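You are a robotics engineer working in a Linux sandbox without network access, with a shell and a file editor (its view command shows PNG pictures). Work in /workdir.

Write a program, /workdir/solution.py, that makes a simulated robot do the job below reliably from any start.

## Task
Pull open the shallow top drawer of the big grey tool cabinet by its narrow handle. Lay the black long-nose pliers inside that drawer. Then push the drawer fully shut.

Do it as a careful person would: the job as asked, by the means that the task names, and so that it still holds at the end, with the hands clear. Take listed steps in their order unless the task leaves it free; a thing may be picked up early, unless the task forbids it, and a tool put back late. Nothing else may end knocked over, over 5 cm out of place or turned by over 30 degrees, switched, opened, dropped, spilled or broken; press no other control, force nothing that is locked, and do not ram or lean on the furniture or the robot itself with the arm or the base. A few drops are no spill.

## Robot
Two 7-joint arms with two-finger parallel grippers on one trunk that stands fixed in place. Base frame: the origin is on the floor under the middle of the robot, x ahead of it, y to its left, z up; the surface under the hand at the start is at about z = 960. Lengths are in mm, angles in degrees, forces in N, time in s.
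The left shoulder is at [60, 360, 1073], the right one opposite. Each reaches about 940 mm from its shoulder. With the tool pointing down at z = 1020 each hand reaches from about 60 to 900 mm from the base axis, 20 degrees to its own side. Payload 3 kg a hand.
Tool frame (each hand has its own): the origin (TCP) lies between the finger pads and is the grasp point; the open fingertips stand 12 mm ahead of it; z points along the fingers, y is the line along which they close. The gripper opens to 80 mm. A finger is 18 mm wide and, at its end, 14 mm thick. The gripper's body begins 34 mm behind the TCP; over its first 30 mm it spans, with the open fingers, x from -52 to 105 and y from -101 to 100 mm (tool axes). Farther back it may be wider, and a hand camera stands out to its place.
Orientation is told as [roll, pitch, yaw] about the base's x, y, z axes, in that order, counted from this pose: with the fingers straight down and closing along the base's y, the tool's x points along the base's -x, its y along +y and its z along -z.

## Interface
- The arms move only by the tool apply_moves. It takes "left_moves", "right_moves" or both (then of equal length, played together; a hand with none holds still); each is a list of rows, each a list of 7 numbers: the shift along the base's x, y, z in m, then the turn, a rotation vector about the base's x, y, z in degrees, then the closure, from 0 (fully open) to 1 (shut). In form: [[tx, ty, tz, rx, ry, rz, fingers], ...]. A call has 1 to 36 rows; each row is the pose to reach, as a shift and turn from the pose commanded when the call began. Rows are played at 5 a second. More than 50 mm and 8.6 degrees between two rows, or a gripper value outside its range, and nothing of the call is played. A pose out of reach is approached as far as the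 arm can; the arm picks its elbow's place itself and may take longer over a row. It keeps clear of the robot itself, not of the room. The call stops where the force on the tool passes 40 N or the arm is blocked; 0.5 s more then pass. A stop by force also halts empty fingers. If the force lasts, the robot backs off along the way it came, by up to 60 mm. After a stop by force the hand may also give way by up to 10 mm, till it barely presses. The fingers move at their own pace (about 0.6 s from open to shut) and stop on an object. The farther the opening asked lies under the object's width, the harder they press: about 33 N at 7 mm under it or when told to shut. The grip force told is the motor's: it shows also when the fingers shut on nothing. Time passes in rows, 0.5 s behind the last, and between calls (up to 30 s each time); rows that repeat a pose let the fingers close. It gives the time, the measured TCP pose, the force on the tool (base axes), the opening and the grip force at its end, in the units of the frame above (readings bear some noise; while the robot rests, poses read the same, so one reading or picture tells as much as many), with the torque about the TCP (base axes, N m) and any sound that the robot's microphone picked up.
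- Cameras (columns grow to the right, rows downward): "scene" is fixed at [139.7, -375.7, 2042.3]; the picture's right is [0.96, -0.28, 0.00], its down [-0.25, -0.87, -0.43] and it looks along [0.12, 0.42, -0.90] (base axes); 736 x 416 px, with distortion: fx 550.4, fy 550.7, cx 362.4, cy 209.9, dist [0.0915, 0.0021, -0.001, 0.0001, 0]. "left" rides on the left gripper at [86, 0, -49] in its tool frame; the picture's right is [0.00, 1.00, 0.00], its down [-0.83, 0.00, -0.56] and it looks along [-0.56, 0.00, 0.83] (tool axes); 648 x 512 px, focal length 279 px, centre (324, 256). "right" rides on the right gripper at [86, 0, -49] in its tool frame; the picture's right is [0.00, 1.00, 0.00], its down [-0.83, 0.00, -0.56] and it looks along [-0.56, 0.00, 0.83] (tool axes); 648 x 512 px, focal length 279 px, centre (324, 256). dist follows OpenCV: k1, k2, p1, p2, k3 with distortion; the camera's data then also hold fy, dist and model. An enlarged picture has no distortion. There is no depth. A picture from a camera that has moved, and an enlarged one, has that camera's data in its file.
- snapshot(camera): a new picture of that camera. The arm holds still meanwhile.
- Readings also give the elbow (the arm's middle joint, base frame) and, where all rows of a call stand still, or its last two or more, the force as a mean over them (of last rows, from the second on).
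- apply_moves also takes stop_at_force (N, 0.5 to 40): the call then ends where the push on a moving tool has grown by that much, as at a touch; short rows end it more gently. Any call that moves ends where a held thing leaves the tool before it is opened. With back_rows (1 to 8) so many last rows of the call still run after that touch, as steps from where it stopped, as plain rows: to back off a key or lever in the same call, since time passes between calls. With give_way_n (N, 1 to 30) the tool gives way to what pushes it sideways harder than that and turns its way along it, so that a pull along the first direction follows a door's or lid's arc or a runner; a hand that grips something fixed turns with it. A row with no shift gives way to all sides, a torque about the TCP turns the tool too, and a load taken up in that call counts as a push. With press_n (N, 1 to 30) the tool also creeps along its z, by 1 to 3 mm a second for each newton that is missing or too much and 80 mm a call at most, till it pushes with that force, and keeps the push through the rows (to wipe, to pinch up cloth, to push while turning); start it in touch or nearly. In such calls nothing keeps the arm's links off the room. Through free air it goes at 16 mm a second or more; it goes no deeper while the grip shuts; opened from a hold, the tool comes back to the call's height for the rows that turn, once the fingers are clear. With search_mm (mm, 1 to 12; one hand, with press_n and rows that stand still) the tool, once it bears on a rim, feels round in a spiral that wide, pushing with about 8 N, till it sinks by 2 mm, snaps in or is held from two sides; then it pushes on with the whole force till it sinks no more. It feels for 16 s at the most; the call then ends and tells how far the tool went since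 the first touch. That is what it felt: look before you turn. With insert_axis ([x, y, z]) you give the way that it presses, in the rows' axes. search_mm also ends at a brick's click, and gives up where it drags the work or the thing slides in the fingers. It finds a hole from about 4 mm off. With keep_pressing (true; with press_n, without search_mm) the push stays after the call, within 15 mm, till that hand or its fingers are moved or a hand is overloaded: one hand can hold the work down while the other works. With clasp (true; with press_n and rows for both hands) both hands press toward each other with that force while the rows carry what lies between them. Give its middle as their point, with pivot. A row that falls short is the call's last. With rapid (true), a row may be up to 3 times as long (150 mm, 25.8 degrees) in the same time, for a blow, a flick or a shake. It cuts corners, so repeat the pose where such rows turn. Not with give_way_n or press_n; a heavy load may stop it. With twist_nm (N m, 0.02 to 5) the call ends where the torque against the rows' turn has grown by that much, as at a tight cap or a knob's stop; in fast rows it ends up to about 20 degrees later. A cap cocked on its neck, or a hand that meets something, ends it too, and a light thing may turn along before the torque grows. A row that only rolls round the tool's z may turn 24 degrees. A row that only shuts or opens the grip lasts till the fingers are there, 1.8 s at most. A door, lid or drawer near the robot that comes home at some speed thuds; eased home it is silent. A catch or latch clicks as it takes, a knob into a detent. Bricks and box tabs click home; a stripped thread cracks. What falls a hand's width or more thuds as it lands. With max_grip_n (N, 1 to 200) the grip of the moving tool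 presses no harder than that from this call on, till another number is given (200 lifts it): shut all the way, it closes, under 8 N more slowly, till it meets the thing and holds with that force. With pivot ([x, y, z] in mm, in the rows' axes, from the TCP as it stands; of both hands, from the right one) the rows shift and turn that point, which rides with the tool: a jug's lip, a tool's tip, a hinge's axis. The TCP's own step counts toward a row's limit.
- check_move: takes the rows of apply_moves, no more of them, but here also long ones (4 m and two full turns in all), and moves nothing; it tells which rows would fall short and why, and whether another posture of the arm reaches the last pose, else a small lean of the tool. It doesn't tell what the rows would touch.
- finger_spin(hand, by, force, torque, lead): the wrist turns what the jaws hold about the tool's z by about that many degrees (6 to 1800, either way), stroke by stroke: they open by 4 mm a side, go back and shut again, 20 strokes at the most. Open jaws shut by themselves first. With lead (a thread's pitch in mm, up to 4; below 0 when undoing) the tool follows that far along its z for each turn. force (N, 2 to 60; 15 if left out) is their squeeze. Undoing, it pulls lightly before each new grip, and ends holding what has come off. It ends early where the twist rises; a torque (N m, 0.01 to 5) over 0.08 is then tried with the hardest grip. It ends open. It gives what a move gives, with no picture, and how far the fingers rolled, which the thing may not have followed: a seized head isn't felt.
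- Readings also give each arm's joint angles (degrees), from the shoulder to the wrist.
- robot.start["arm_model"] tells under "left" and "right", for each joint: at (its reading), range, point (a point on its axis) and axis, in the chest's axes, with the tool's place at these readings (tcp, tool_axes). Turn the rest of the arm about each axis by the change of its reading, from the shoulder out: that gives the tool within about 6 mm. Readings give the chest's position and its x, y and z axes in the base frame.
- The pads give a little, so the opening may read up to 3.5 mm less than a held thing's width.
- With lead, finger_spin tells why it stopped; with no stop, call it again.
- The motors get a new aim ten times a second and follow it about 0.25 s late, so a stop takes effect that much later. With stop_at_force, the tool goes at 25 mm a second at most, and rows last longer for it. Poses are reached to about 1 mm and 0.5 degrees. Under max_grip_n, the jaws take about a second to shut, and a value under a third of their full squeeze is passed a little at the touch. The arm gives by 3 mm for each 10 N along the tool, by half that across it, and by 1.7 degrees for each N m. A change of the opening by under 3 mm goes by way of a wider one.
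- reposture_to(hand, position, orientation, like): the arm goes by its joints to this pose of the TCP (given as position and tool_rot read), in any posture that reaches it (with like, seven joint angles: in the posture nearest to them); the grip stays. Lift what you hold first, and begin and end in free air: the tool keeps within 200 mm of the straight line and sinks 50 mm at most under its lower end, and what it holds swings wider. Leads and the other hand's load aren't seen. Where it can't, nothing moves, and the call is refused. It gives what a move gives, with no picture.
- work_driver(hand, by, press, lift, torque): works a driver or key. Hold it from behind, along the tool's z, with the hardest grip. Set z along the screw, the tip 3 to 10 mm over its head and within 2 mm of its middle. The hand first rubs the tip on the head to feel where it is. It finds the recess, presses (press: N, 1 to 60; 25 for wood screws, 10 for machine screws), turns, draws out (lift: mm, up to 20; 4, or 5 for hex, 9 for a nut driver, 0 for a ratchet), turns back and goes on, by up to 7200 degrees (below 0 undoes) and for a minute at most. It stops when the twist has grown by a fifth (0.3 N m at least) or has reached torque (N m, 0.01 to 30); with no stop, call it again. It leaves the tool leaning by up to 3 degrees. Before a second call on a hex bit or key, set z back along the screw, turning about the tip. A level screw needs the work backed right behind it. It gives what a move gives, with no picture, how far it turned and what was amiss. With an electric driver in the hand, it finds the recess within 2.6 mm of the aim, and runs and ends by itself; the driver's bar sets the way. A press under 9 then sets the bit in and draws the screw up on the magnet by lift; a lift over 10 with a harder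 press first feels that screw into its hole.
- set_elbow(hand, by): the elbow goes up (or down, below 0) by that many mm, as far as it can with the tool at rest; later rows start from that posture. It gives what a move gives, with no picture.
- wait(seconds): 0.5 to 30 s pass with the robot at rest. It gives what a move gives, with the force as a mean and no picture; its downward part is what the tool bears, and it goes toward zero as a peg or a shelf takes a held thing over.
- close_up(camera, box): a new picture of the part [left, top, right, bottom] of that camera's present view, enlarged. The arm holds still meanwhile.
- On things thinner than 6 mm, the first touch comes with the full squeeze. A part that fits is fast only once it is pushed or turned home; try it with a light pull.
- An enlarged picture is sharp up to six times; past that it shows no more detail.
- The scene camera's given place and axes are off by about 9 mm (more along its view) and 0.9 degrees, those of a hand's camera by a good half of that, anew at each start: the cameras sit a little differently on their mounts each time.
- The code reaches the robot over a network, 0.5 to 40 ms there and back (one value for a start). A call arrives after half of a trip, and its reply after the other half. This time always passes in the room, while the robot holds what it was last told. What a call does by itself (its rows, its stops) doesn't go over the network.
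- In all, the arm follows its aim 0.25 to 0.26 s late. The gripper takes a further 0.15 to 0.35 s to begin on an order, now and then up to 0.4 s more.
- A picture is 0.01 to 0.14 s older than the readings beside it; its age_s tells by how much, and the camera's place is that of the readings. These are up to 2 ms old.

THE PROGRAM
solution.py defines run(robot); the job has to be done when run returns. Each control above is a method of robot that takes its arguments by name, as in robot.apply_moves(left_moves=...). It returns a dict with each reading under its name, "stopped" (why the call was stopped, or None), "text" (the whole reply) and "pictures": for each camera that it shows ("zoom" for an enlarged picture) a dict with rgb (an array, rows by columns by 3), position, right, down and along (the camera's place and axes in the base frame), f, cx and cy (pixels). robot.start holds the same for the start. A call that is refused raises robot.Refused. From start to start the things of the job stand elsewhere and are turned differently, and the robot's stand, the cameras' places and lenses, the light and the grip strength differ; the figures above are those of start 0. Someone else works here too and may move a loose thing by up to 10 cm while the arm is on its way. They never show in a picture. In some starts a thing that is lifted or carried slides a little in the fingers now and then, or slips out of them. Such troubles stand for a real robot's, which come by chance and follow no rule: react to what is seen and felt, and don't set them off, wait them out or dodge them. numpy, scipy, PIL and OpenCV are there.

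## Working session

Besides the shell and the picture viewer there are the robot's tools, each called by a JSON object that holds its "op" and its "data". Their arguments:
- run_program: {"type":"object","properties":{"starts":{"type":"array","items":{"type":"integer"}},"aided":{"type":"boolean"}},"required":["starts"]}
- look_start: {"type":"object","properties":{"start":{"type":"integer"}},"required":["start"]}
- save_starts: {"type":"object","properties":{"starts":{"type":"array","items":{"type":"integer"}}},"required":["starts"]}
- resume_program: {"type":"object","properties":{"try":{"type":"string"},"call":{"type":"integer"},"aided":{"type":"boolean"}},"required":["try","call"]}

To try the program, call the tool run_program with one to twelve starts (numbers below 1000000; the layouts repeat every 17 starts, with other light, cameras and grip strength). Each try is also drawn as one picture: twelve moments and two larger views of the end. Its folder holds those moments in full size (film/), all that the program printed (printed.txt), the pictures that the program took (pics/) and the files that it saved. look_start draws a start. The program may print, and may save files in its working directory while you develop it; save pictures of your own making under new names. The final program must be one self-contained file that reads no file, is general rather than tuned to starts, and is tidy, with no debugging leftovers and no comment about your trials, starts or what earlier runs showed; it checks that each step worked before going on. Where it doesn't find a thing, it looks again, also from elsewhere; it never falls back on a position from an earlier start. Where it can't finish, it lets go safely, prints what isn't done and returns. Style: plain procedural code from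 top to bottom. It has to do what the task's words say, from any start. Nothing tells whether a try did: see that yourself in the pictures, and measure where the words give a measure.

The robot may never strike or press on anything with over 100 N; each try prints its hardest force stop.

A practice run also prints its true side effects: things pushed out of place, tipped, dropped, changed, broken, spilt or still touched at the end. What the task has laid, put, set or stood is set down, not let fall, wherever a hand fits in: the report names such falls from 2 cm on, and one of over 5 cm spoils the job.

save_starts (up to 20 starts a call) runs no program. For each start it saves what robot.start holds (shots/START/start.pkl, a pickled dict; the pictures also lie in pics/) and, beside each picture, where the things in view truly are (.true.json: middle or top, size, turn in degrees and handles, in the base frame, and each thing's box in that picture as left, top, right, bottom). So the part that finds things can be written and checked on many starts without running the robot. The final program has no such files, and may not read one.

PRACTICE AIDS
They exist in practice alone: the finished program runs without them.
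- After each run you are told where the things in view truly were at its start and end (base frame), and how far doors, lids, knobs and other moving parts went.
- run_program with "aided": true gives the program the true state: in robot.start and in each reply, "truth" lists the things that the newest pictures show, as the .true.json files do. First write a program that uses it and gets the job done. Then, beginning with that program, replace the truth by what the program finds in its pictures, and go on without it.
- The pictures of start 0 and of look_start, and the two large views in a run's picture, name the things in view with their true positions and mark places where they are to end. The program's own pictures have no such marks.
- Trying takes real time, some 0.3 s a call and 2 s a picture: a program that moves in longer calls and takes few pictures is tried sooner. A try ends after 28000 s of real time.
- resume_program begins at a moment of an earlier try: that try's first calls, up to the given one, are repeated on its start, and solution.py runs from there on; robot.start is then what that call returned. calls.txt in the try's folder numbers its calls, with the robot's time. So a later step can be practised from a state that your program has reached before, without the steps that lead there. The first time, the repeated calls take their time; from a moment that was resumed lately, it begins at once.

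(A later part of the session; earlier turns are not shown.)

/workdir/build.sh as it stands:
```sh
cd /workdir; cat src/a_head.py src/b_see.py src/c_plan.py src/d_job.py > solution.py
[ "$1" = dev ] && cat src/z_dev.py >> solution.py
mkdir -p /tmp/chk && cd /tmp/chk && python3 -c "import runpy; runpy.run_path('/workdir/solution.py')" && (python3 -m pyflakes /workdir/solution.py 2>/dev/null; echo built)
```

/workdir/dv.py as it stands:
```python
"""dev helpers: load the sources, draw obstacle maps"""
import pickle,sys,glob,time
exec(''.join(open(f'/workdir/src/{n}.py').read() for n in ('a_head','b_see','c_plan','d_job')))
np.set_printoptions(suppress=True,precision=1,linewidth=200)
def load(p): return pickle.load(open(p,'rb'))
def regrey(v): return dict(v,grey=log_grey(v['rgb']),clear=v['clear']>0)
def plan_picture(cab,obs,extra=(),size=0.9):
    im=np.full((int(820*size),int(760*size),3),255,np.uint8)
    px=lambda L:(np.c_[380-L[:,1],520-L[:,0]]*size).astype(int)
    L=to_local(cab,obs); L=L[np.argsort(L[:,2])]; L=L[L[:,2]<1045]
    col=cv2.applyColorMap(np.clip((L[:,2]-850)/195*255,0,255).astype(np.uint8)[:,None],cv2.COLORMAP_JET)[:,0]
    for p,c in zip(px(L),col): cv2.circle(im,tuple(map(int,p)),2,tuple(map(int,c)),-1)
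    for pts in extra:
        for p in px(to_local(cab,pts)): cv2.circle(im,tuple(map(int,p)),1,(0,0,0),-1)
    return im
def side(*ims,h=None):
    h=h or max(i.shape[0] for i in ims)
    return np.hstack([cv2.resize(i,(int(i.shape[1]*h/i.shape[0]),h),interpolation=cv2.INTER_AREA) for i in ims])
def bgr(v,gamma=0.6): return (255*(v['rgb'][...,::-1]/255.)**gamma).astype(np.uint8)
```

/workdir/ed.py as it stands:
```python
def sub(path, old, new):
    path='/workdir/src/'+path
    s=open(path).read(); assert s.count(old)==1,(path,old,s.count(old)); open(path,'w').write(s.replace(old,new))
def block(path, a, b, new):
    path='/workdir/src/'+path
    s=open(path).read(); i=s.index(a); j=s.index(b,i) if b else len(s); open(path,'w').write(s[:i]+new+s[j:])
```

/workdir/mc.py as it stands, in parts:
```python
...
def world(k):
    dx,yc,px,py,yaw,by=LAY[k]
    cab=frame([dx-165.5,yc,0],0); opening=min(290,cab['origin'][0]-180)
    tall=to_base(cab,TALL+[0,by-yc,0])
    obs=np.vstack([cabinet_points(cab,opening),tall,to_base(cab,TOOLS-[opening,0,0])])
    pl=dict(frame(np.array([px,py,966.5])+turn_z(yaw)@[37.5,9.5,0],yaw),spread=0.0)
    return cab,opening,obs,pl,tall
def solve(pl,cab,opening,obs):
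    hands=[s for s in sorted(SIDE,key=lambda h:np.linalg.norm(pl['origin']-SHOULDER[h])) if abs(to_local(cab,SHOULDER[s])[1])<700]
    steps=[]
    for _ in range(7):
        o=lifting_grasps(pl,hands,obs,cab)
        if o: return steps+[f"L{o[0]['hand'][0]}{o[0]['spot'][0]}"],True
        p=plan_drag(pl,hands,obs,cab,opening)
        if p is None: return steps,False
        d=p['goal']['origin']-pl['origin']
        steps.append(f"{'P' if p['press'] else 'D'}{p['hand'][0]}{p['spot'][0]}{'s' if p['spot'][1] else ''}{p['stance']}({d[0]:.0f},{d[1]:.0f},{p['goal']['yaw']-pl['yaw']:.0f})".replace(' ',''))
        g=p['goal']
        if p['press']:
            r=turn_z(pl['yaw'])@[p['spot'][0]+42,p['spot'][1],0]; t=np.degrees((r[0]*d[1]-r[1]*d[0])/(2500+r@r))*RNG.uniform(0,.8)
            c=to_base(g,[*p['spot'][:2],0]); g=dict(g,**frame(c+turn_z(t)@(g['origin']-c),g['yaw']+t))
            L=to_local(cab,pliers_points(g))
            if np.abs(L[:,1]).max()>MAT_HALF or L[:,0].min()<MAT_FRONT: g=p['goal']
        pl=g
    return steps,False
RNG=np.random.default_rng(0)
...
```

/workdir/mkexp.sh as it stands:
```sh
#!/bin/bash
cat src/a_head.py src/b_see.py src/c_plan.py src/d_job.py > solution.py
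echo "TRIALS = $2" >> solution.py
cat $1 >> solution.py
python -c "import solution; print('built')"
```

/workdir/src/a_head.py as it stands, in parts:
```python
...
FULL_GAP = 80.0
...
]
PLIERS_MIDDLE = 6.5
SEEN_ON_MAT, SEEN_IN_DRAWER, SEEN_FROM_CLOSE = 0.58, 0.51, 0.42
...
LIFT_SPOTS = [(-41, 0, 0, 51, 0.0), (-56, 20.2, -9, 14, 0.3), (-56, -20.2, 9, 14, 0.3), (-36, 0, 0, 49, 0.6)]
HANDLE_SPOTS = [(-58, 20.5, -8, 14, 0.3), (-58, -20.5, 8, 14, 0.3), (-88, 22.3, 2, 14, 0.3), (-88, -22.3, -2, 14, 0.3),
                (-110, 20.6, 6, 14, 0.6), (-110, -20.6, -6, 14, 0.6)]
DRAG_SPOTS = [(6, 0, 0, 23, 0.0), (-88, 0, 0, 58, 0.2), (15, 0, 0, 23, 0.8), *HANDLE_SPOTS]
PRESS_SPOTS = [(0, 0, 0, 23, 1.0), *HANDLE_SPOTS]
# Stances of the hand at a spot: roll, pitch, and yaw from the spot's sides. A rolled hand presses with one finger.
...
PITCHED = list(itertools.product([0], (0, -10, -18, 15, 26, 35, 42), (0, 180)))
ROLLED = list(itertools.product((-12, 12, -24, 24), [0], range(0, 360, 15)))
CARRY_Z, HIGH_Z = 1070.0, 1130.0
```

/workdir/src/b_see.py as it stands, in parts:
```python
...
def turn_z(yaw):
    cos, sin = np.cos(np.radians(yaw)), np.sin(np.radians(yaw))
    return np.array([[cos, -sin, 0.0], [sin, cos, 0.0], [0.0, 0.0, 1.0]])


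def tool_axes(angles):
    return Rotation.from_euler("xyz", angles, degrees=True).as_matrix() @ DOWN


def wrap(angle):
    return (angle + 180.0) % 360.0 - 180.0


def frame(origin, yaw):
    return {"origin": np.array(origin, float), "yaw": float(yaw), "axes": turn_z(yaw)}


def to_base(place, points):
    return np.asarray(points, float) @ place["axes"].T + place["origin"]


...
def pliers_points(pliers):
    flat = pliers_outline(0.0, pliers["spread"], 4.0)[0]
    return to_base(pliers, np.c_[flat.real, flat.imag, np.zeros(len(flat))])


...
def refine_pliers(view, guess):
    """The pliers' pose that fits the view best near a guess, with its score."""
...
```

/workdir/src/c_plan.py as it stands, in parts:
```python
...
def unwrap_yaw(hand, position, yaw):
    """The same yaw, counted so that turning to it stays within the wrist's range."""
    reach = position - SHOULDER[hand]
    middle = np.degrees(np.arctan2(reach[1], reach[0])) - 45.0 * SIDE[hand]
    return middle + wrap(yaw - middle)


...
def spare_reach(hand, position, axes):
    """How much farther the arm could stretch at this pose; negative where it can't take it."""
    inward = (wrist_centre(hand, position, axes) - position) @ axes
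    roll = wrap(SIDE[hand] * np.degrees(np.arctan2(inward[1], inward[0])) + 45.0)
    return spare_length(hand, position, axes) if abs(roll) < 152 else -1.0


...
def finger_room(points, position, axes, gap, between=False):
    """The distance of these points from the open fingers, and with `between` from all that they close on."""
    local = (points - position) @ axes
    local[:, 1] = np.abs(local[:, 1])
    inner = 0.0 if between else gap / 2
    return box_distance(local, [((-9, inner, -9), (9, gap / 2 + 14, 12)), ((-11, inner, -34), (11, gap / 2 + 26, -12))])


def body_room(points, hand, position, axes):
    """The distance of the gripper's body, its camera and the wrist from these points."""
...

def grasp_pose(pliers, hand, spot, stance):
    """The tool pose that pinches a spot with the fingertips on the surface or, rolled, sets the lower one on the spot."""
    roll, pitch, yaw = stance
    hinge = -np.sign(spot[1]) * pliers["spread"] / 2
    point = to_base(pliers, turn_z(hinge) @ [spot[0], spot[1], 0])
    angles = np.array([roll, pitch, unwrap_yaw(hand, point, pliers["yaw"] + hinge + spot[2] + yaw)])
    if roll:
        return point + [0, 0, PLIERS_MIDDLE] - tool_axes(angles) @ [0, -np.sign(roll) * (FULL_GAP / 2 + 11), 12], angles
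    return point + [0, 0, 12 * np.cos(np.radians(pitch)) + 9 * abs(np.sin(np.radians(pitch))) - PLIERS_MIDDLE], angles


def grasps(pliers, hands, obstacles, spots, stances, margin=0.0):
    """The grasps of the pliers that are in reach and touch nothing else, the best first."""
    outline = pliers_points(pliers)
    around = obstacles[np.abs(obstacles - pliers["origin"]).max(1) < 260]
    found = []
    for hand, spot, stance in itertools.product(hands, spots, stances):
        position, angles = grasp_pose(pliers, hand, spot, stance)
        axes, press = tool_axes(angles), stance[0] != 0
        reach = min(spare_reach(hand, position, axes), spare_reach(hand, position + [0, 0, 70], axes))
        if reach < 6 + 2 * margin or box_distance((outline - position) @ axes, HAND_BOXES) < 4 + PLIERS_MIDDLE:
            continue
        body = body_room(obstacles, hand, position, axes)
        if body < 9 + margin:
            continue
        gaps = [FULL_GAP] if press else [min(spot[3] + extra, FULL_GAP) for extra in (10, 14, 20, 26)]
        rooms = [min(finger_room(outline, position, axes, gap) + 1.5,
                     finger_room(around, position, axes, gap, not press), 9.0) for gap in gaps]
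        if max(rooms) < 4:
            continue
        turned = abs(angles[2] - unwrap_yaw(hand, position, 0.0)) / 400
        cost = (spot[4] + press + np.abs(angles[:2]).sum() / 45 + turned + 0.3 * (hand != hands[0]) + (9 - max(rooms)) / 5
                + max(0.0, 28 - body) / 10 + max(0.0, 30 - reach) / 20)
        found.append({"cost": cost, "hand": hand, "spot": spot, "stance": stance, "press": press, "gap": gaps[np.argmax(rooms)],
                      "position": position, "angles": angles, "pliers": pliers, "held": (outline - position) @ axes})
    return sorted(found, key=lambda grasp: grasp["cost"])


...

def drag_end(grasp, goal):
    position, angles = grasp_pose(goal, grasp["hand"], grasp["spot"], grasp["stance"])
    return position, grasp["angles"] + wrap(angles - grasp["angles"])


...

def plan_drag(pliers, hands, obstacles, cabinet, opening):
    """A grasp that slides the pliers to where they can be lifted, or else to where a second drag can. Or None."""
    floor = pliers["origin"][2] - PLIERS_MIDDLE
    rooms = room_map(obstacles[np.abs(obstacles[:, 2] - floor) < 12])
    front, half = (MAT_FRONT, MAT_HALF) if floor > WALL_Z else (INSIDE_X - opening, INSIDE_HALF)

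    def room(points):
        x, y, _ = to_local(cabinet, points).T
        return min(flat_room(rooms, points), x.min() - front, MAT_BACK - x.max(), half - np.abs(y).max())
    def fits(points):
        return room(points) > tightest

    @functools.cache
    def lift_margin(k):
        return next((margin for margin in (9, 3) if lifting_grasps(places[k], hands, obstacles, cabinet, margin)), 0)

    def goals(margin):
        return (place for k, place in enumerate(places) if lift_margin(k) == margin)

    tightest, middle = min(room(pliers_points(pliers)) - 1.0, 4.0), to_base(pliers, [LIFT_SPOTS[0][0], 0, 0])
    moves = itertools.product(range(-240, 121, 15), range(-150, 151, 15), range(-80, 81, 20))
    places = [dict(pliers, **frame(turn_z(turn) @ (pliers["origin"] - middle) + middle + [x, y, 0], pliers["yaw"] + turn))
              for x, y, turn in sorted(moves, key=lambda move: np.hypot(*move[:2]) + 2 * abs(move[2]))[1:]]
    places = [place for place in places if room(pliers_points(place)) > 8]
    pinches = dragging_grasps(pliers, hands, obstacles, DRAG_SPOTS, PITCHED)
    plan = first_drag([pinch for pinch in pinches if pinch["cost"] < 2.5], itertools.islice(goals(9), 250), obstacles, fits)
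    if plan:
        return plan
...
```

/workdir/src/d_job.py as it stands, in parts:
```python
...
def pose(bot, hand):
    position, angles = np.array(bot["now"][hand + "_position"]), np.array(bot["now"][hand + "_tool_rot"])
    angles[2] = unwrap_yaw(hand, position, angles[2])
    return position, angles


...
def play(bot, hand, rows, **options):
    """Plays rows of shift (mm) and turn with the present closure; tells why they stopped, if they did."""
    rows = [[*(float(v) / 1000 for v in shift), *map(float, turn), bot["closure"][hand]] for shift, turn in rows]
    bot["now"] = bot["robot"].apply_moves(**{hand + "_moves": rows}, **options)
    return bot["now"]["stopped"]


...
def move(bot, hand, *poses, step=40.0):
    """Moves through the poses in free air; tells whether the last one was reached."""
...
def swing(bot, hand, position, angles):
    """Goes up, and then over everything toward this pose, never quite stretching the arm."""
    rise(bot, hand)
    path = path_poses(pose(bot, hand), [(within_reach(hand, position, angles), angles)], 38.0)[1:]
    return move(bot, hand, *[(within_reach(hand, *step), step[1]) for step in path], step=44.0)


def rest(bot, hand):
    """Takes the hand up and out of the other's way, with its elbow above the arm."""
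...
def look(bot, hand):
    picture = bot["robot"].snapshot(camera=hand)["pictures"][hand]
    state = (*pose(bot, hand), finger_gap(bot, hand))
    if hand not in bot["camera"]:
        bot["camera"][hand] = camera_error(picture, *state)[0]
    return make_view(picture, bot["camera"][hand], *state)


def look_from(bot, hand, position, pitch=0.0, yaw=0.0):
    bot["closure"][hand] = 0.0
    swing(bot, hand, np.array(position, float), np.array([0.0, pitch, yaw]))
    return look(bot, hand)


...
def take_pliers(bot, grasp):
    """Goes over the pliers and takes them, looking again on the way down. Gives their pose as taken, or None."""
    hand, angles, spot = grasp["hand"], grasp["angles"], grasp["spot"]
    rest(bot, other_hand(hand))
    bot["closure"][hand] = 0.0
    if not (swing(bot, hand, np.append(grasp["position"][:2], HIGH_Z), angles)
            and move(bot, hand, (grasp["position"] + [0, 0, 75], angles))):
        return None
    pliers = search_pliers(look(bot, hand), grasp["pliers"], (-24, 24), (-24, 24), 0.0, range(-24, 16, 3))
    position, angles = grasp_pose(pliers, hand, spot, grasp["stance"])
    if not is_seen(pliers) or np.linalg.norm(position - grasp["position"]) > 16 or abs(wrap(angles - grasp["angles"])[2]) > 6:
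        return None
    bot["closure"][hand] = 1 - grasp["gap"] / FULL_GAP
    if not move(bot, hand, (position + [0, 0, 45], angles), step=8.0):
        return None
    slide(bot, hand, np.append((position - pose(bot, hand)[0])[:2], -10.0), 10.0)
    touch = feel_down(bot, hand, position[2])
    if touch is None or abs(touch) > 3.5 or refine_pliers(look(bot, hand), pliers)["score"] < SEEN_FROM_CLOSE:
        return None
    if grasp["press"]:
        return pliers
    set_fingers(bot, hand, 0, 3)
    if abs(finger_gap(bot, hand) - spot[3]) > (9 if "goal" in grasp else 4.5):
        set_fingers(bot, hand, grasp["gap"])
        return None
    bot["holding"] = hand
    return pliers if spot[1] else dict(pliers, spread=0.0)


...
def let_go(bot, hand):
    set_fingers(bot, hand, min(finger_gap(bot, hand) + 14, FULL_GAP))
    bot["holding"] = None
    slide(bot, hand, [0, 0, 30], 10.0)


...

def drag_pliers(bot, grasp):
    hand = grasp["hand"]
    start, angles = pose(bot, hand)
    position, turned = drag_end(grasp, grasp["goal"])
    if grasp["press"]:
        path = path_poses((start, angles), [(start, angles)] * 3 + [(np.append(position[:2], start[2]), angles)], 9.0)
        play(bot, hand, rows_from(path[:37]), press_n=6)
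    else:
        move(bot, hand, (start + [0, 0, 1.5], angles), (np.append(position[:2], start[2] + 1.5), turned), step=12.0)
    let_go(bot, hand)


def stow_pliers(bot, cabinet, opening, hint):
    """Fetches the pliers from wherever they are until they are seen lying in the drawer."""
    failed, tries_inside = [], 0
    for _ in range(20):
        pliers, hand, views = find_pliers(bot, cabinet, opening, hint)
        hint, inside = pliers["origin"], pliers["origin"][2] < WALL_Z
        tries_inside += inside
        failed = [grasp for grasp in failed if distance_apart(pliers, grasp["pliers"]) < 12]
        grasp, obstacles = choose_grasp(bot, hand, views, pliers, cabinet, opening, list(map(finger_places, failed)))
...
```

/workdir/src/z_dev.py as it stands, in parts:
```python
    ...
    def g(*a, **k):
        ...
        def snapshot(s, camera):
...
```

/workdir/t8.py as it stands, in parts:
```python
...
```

```bash
cd /workdir && export OMP_NUM_THREADS=1; (timeout 560 python3 mc.py 30 5 0 3 > /tmp/mc1.txt & timeout 560 python3 mc.py 30 7 15 2 4 > /tmp/mc2.txt; wait); cat /tmp/mc1.txt /tmp/mc2.txt | cut -c1-260
```

```text
5 (['Dl-110s(0,-10,180)(0,-15,0)', 'Ll-56'], True) 2.9s fails 0/30 drags 10
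0 (['Dl-88s(0,0,180)(0,-15,0)', 'Ll-56'], True) 1.7s fails 0/30 drags 6
3 (['Dl-88s(0,0,0)(-30,-15,0)', 'Ll-56'], True) 1.7s fails 0/30 drags 15
7 (['Dl-88s(0,0,180)(-30,0,0)', 'Ll-56'], True) 1.5s fails 3/30 drags 11
15 (['Ll-56'], True) 0.0s fails 0/30 drags 9
2 (['Dr6(0,-18,180)(-105,0,0)', 'Lr-41'], True) 2.8s fails 2/30 drags 23
4 (['Dl6(0,35,0)(-165,0,0)', 'Ll-41'], True) 4.4s fails 8/30 drags 14
7 [810.5  72.3 966.5] 48 []
7 [894.  113.1 966.5] 36 []
7 [808.9  45.6 966.5] 46 []
2 [ 939.6 -222.7  966.5] 135 []
2 [ 895.6 -180.2  966.5] 156 []
4 [936.4  91.2 966.5] -142 []
4 [882.3 104.9 966.5] -138 []
4 [901.4  86.9 966.5] -151 []
4 [924.9 100.6 966.5] -148 []
4 [921.1  50.8 966.5] -159 []
4 [939.2  45.2 966.5] -158 []
4 [954.6 114.8 966.5] -136 []
4 [889.2  96.8 966.5] -140 []
```

```bash
cd /workdir && python3 - <<'EOF'
from ed import *
sub('a_head.py','ROLLED = list(itertools.product((-12, 12, -24, 24), [0], range(0, 360, 15)))','ROLLED = list(itertools.product((-12, 12, -24, 24), (0, 20, 38), range(0, 360, 15)))')
sub('c_plan.py','''        return point + [0, 0, PLIERS_MIDDLE] - tool_axes(angles) @ [0, -np.sign(roll) * (FULL_GAP / 2 + 11), 12], angles
''','''        tip = [-8 * np.sign(pitch), -np.sign(roll) * (FULL_GAP / 2 + 11), 12]
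        return point + [0, 0, PLIERS_MIDDLE] - tool_axes(angles) @ tip, angles
''')
EOF
cat > mcr.py <<'EOF'
from mc import *
fails=load(sys.argv[1]); ims=[]
for k,q,s in fails:
    cab,opening,obs,pl,tall=world(k); t=time.time(); r=solve(q,cab,opening,obs)
    print(k,q['origin'],round(q['yaw']),r,f"{time.time()-t:.0f}s",flush=True)
    if not r[1]: ims.append(plan_picture(cab,obs,[pliers_points(q)])[:480,:420])
if ims: cv2.imwrite('v1.png',side(*ims[:4],h=440))
EOF
cp /tmp/fails.pkl /tmp/f1.pkl; python3 mcr.py /tmp/f1.pkl
```

```text
7 [810.5  72.3 966.5] 48 ([], False) 10s
7 [894.  113.1 966.5] 36 (['Pl-58s(-24,38,60)(-90,-15,0)', 'Ll-56'], True) 4s
7 [808.9  45.6 966.5] 46 ([], False) 12s
2 [ 939.6 -222.7  966.5] 135 (['Pr0(-12,38,60)(-150,0,0)', 'Lr-41'], True) 5s
2 [ 895.6 -180.2  966.5] 156 (['Pr-58s(-12,38,45)(-120,-45,0)', 'Lr-41'], True) 4s
4 [936.4  91.2 966.5] -142 ([], False) 3s
4 [882.3 104.9 966.5] -138 (['Pl-58s(-12,38,315)(-120,0,0)', 'Ll-41'], True) 7s
4 [901.4  86.9 966.5] -151 (['Pl0(-12,38,315)(-150,30,0)', 'Ll-41'], True) 10s
4 [924.9 100.6 966.5] -148 (['Pl0(-12,38,315)(-165,30,0)', 'Ll-41'], True) 8s
4 [921.1  50.8 966.5] -159 ([], False) 2s
4 [939.2  45.2 966.5] -158 ([], False) 2s
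4 [954.6 114.8 966.5] -136 ([], False) 2s
4 [889.2  96.8 966.5] -140 (['Pl-58s(-12,38,300)(-120,45,0)', 'Ll-41'], True) 6s
```

```bash
cd /workdir && python3 - <<'EOF'
from ed import *
sub('a_head.py','(0, 20, 38), range','(0, 20, 36, 48), range')
sub('a_head.py','PRESS_SPOTS = [(0, 0, 0, 23, 1.0), *HANDLE_SPOTS]','PRESS_SPOTS = [(0, 0, 0, 23, 1.0), (18, 0, 0, 23, 1.5), *HANDLE_SPOTS]')
EOF
python3 mcr.py /tmp/f1.pkl
```

```text
7 [810.5  72.3 966.5] 48 ([], False) 8s
7 [894.  113.1 966.5] 36 (['Pl-58s(-24,36,60)(-90,-15,0)', 'Ll-56'], True) 4s
7 [808.9  45.6 966.5] 46 ([], False) 11s
2 [ 939.6 -222.7  966.5] 135 (['Pr-58s(-12,48,60)(-150,0,0)', 'Lr-41'], True) 5s
2 [ 895.6 -180.2  966.5] 156 (['Pr-58s(12,48,45)(-120,-45,0)', 'Lr-41'], True) 4s
4 [936.4  91.2 966.5] -142 (['Pl18(-12,48,315)(-180,0,0)', 'Ll-41'], True) 9s
4 [882.3 104.9 966.5] -138 (['Pl-58s(-12,36,315)(-120,0,0)', 'Ll-56'], True) 7s
4 [901.4  86.9 966.5] -151 (['Pl-58s(-12,48,315)(-150,30,0)', 'Ll-56'], True) 12s
4 [924.9 100.6 966.5] -148 (['Pl-58s(-12,48,315)(-165,30,0)', 'Ll-56'], True) 12s
4 [921.1  50.8 966.5] -159 (['Pl18(-12,48,345)(-180,45,0)', 'Ll-41'], True) 13s
4 [939.2  45.2 966.5] -158 (['Pl18(-12,48,330)(-195,60,0)', 'Ll-41'], True) 10s
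4 [954.6 114.8 966.5] -136 (['Pl18(-12,48,315)(-195,0,0)', 'Dl6(0,0,180)(-30,0,0)', 'Ll-41'], True) 8s
4 [889.2  96.8 966.5] -140 (['Pl-58s(12,48,300)(-120,45,0)', 'Ll-41'], True) 6s
```

View /workdir/v1.png

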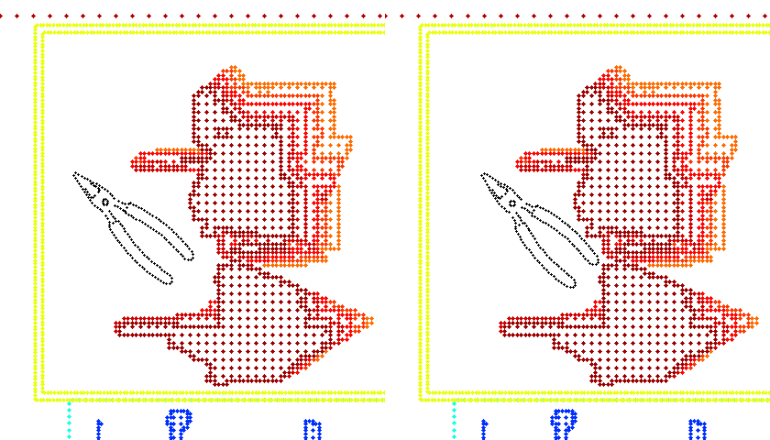

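```bash
cd /workdir && python3 - <<'EOF'
from ed import *
block('c_plan.py','def grasp_pose(','def grasps(','''def spot_frame(pliers, spot):
    hinge = -np.sign(spot[1]) * pliers["spread"] / 2
    return frame(to_base(pliers, turn_z(hinge) @ [spot[0], spot[1], 0]), pliers["yaw"] + hinge + spot[2])


def grasp_pose(pliers, hand, spot, stance):
    """The tool pose that pinches a spot with the fingertips on the surface or, rolled, sets the lower one on the spot."""
    place, (roll, pitch, yaw) = spot_frame(pliers, spot), stance
    angles = np.array([roll, pitch, unwrap_yaw(hand, place["origin"], place["yaw"] + yaw)])
    if roll:
        tip = [-8 * np.sign(pitch), -np.sign(roll) * (FULL_GAP / 2 + 11), 12]
        return to_base(place, [0, 0, PLIERS_MIDDLE]) - tool_axes(angles) @ tip, angles
    return to_base(place, [0, 0, 12 * np.cos(np.radians(pitch)) + 9 * abs(np.sin(np.radians(pitch))) - PLIERS_MIDDLE]), angles


''')
sub('c_plan.py',''', "pliers": pliers, "held": (outline - position) @ axes})''',''', "pliers": pliers})''')
block('c_plan.py','def drag_end(','def plan_drag(','''def trailing_turn(pliers, point, shift):
    """How far the pliers turn as they trail behind a point of theirs that a fingertip shifts."""
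    lever = complex(*(point - to_base(pliers, BALANCE_POINT))[:2])
    lead = np.angle(complex(*shift[:2]) / lever)
    decay = np.exp(-0.6 * abs(lever) * np.linalg.norm(shift) / (50.0 ** 2 + abs(lever) ** 2))
    return np.degrees(lead - 2 * np.arctan(np.tan(lead / 2) * decay))


def first_drag(options, goals, obstacles, fits):
    """The first goal to which one of these grasps can drag the pliers, with that grasp and its move. Or None."""
    for goal in goals if options else ():
        for grasp in options:
            hand, pliers = grasp["hand"], grasp["pliers"]
            point, end = [spot_frame(place, grasp["spot"])["origin"] for place in (pliers, goal)]
            shift, turn = end - point, wrap(goal["yaw"] - pliers["yaw"])
            if grasp["press"] and abs(trailing_turn(pliers, point, shift) - turn) > 11:
                continue
            tool_turn = np.array([0, 0, 0 if grasp["press"] else turn])
            for share in np.linspace(1, 0, int(max(np.linalg.norm(shift), abs(turn)) / 9) + 2):
                position, angles = grasp["position"] + share * shift, grasp["angles"] + share * tool_turn
                axes = tool_axes(angles)
                if (abs(unwrap_yaw(hand, position, angles[2]) - angles[2]) > 1 or spare_reach(hand, position, axes) < 5
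                        or not fits((pliers_points(pliers) - point) @ turn_z(share * turn).T + point + share * shift)
                        or body_room(obstacles, hand, position, axes) < 8.5
                        or finger_room(obstacles, position, axes, grasp["gap"]) < 3):
                    break
            else:
                return dict(grasp, goal=goal, shift=shift, turn=tool_turn)
    return None


''')
sub('c_plan.py','to_base(pliers, [LIFT_SPOTS[0][0], 0, 0])','to_base(pliers, BALANCE_POINT)')
sub('a_head.py','PLIERS_MIDDLE = 6.5','PLIERS_MIDDLE, BALANCE_POINT = 6.5, (-41, 0, 0)')
block('d_job.py','def drag_pliers(','def stow_pliers(','''def drag_pliers(bot, grasp):
    hand = grasp["hand"]
    start, angles = pose(bot, hand)
    if grasp["press"]:
        rows = [(share * grasp["shift"], np.zeros(3)) for share in np.linspace(0, 1, int(np.linalg.norm(grasp["shift"]) / 10) + 2)]
        play(bot, hand, rows[:1] * 2 + rows, press_n=6, insert_axis=[0, 0, -1])
    else:
        start[2] += 1.5
        move(bot, hand, (start, angles), (start + grasp["shift"], angles + grasp["turn"]), step=12.0)
    let_go(bot, hand)


''')
s=open('mc.py').read()
a=s.index("            r=turn_z(pl['yaw'])"); b=s.index("            c=to_base(g")
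s=s[:a]+"            t=trailing_turn(pl,spot_frame(pl,p['spot'])['origin'],p['shift'])*RNG.uniform(.3,1.4)-wrap(g['yaw']-pl['yaw'])\n"+s[b:]
open('mc.py','w').write(s)
EOF
python3 mcr.py /tmp/f1.pkl
```

```text
7 [810.5  72.3 966.5] 48 (['Pl-58s(12,0,285)(-6,19,-20)', 'Ll-56'], True) 7s
7 [894.  113.1 966.5] 36 (['Pl-58s(-24,36,60)(-90,-15,0)', 'Ll-56'], True) 4s
7 [808.9  45.6 966.5] 46 (['Pl-58s(-12,20,120)(8,48,-20)', 'Ll-56'], True) 7s
2 [ 939.6 -222.7  966.5] 135 (['Pr0(12,48,60)(-173,-12,20)', 'Lr-41'], True) 7s
2 [ 895.6 -180.2  966.5] 156 (['Pr-58s(12,48,15)(-120,-45,0)', 'Lr-41'], True) 3s
4 [936.4  91.2 966.5] -142 (['Pl0(-12,48,315)(-187,28,-20)', 'Ll-41'], True) 12s
4 [882.3 104.9 966.5] -138 (['Pl-58s(-12,48,315)(-120,0,0)', 'Ll-41'], True) 8s
4 [901.4  86.9 966.5] -151 (['Pl18(-12,36,330)(-155,43,-20)', 'Ll-41'], True) 16s
4 [924.9 100.6 966.5] -148 (['Pl0(-12,48,330)(-170,43,-20)', 'Ll-41'], True) 15s
4 [921.1  50.8 966.5] -159 (['Pl18(-12,48,345)(-183,59,-20)', 'Ll-41'], True) 13s
4 [939.2  45.2 966.5] -158 (['Pl18(-12,48,330)(-213,29,-20)', 'Ll-41'], True) 19s
4 [954.6 114.8 966.5] -136 (['Pl0(-12,48,315)(-218,-3,-20)', 'Ll-41'], True) 13s
4 [889.2  96.8 966.5] -140 (['Pl-58s(-12,48,330)(-120,45,0)', 'Ll-41'], True) 7s
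```

```bash
cd /workdir && python3 - <<'EOF'
from ed import *
sub('d_job.py','''        rows = [(share * grasp["shift"], np.zeros(3)) for share in np.linspace(0, 1, int(np.linalg.norm(grasp["shift"]) / 10) + 2)]
        play(bot, hand, rows[:1] * 2 + rows, press_n=6, insert_axis=[0, 0, -1])
''','''        shares = [0.0, 0.0, *np.linspace(0, 1, min(int(np.linalg.norm(grasp["shift"]) / 9) + 2, 34))]
        play(bot, hand, [(share * grasp["shift"], np.zeros(3)) for share in shares], press_n=6, insert_axis=[0, 0, -1])
''')
EOF
cat > exp_press.py <<'EOF'

def truth_pliers(bot, hand):
    r = bot["robot"].snapshot(camera=hand)
    t = {x["name"]: x for x in r["truth"]}
    p = t.get("long-nose pliers"); h = t.get("pliers handle", {})
    pv, op = h.get("pivot"), h.get("now")
    if pv is None or p is None or p["tilt"] > 5:
        print("lost", p, pv); return None
    return dict(frame([pv[0], pv[1], 966.5], p["yaw"] - op / 2), spread=op)

_fd = feel_down
def feel_down(bot, hand, z):
    bot["touch"] = _fd(bot, hand, z); return bot["touch"]

def run(robot):
    bot = {"robot": robot, "now": robot.start, "closure": {"left": 0.0, "right": 0.0}, "camera": {}, "holding": None}
    hand = "left"
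    rest(bot, "right")
    look_from(bot, hand, [400, 50, 1350], -15.0)
    for k, roll, pitch, yaw, length in TRIALS:
        swing(bot, hand, np.array([720, 80, 1150.0]), np.zeros(3))
        pl = truth_pliers(bot, hand)
        if pl is None: return
        spot = PRESS_SPOTS[k]; stance = (roll, pitch, yaw - pl["yaw"])
        position, angles = grasp_pose(pl, hand, spot, stance)
        home = np.array([720.0, 90.0, 966.5]) - to_base(pl, BALANCE_POINT)
        grasp = dict(hand=hand, spot=spot, stance=stance, press=True, gap=80.0, position=position, angles=angles, pliers=pl,
                     shift=home / np.linalg.norm(home) * length)
        if take_pliers(bot, grasp) is None:
            print(k, roll, pitch, "not taken", bot.get("touch")); continue
        point = spot_frame(pl, spot)["origin"]; at = pose(bot, hand)[0]
        drag_pliers(bot, grasp)
        went = pose(bot, hand)[0] - at
        swing(bot, hand, np.array([720, 80, 1150.0]), np.zeros(3))
        p2 = truth_pliers(bot, hand)
        if p2 is None: return
        print(f"s{spot[0]} r{roll} p{pitch}: touch {bot['touch']:.1f} want {np.round(grasp['shift'][:2])} hand {np.round(went)} spot {np.round(spot_frame(p2, spot)['origin'] - point)[:2]} dyaw {wrap(p2['yaw'] - pl['yaw']):.0f} model {trailing_turn(pl, point, grasp['shift']):.0f} open {pl['spread']}>{p2['spread']}")
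EOF
./mkexp.sh exp_press.py "[(2,12,0,0,70),(0,-12,36,-190,70),(1,12,48,-190,70),(3,-12,48,-190,70),(4,24,20,-170,70),(6,-24,36,-190,70),(0,12,48,-190,70),(7,-24,48,-190,70),(1,-12,0,0,70),(5,24,0,-90,70)]"
```

```text
built
```

{"op": "run_program", "data": {"starts": [11], "aided": true}}

```text
start 11: the program ran to its end; ended at 240 s after 160 calls; force stops 0; side effects: pliers black is still touched; picture: runs/023_start11/film.png
truly, at the start (base frame, mm): top tool cabinet drawer middle [701.0, -130.0, 872.0], slid to 0.0 (shut 0.0, open 375.0); long-nose pliers middle [681.0, 59.0, 966.0], turned 74.0 degrees; hand brush middle [660.0, -212.0, 999.0], turned -90.0 degrees; pliers handle middle [658.0, 57.0, 966.0], turned to -0.0 degrees (shut 0.0, open 30.0); dustpan middle [860.0, -262.0, 992.0], turned -90.0 degrees
truly, at the end (base frame, mm): top tool cabinet drawer middle [701.0, -130.0, 872.0], slid to 0.0 (shut 0.0, open 375.0); long-nose pliers middle [712.0, 123.0, 966.0], turned 114.0 degrees; pliers handle middle [695.0, 106.0, 966.0], turned to 0.0 degrees (shut 0.0, open 30.0); second tool cabinet drawer middle [701.0, -130.0, 779.0], slid to 0.0 (shut 0.0, open 375.0); hand brush middle [659.0, -212.0, 999.0], turned -86.0 degrees; top right small parts cabinet drawer middle [950.0, 413.0, 925.0], slid to 0.0 (shut 0.0, open 117.0); dustpan middle [860.0, -262.0, 992.0], turned -90.0 degrees; third tool cabinet drawer middle [701.0, -130.0, 685.0], slid to 0.0 (shut 0.0, open 375.0); middle right small parts cabinet drawer middle [950.0, 413.0, 847.0], slid to 0.0 (shut 0.0, open 117.0); bottom right small parts cabinet drawer middle [950.0, 413.0, 770.0], slid to 0.0 (shut 0.0, open 117.0)
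truly, parts that move: top tool cabinet drawer slides from 0 (shut) to 375 (open) mm: 0 at the start, 0 to 0 on the way, 0 at the end; pliers handle turns from 0 (shut) to 30 (open) degrees: -0 at the start, -0 to 20 on the way, 0 at the end; second tool cabinet drawer slides from 0 (shut) to 375 (open) mm: 0 at the start, 0 to 0 on the way, 0 at the end; parts scale tare button slides from 0 (shut) to 2 (open) mm: -0 at the start, -0 to -0 on the way, -0 at the end; third tool cabinet drawer slides from 0 (shut) to 375 (open) mm: 0 at the start, 0 to 0 on the way, 0 at the end; top right small parts cabinet drawer slides from 0 (shut) to 117 (open) mm: 0 at the start, 0 to 0 on the way, 0 at the end; middle right small parts cabinet drawer slides from 0 (shut) to 117 (open) mm: 0 at the start, 0 to 0 on the way, 0 at the end; top left small parts cabinet drawer slides from 0 (shut) to 117 (open) mm: 0 at the start, 0 to 0 on the way, 0 at the end
2 12 0 not taken None
s0 r-12 p36: touch -1.3 want [-41.  57.] hand [-42.  57.  25.] spot [-30.  34.] dyaw 15 model 10 open 20.0>-0.0
s18 r12 p48: touch -3.3 want [ 30. -63.] hand [ 29. -64.  26.] spot [ 29. -62.] dyaw 1 model -2 open -0.0>0.2
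s-58 r-12 p48: touch 0.1 want [-31.  63.] hand [-31.  63.  26.] spot [-31.  61.] dyaw 0 model 16 open 0.2>0.1
s-88 r24 p20: touch 0.3 want [ 33. -62.] hand [ 34. -62.  24.] spot [ 34. -60.] dyaw 1 model 10 open 0.1>0.0
s-110 r-24 p36: touch -0.2 want [-34.  61.] hand [-35.  62.  26.] spot [-35.  60.] dyaw -1 model -10 open 0.0>-0.0
s0 r12 p48: touch -2.0 want [ 35. -61.] hand [ 35. -61.  26.] spot [ 34. -60.] dyaw 1 model -3 open -0.0>0.1
7 -24 48 not taken -0.46069008301788017
s18 r-12 p0: touch -3.4 want [-35.  60.] hand [-36.  60.  27.] spot [-35.  60.] dyaw 0 model 2 open 0.1>0.1
5 24 0 not taken 0.09388571142289948
```

```bash
cd /workdir && python3 - <<'EOF'
from ed import *
sub('d_job.py','''    if touch is None or abs(touch) > 3.5 or refine_pliers(look(bot, hand), pliers)["score"] < SEEN_FROM_CLOSE:
        return None
    if grasp["press"]:
        return pliers
''','''    if touch is None or touch > 3.5:
        return None
    if grasp["press"]:
        return pliers
    if refine_pliers(look(bot, hand), pliers)["score"] < SEEN_FROM_CLOSE:
        return None
''')
EOF
./build.sh dev
```

```text
built
```

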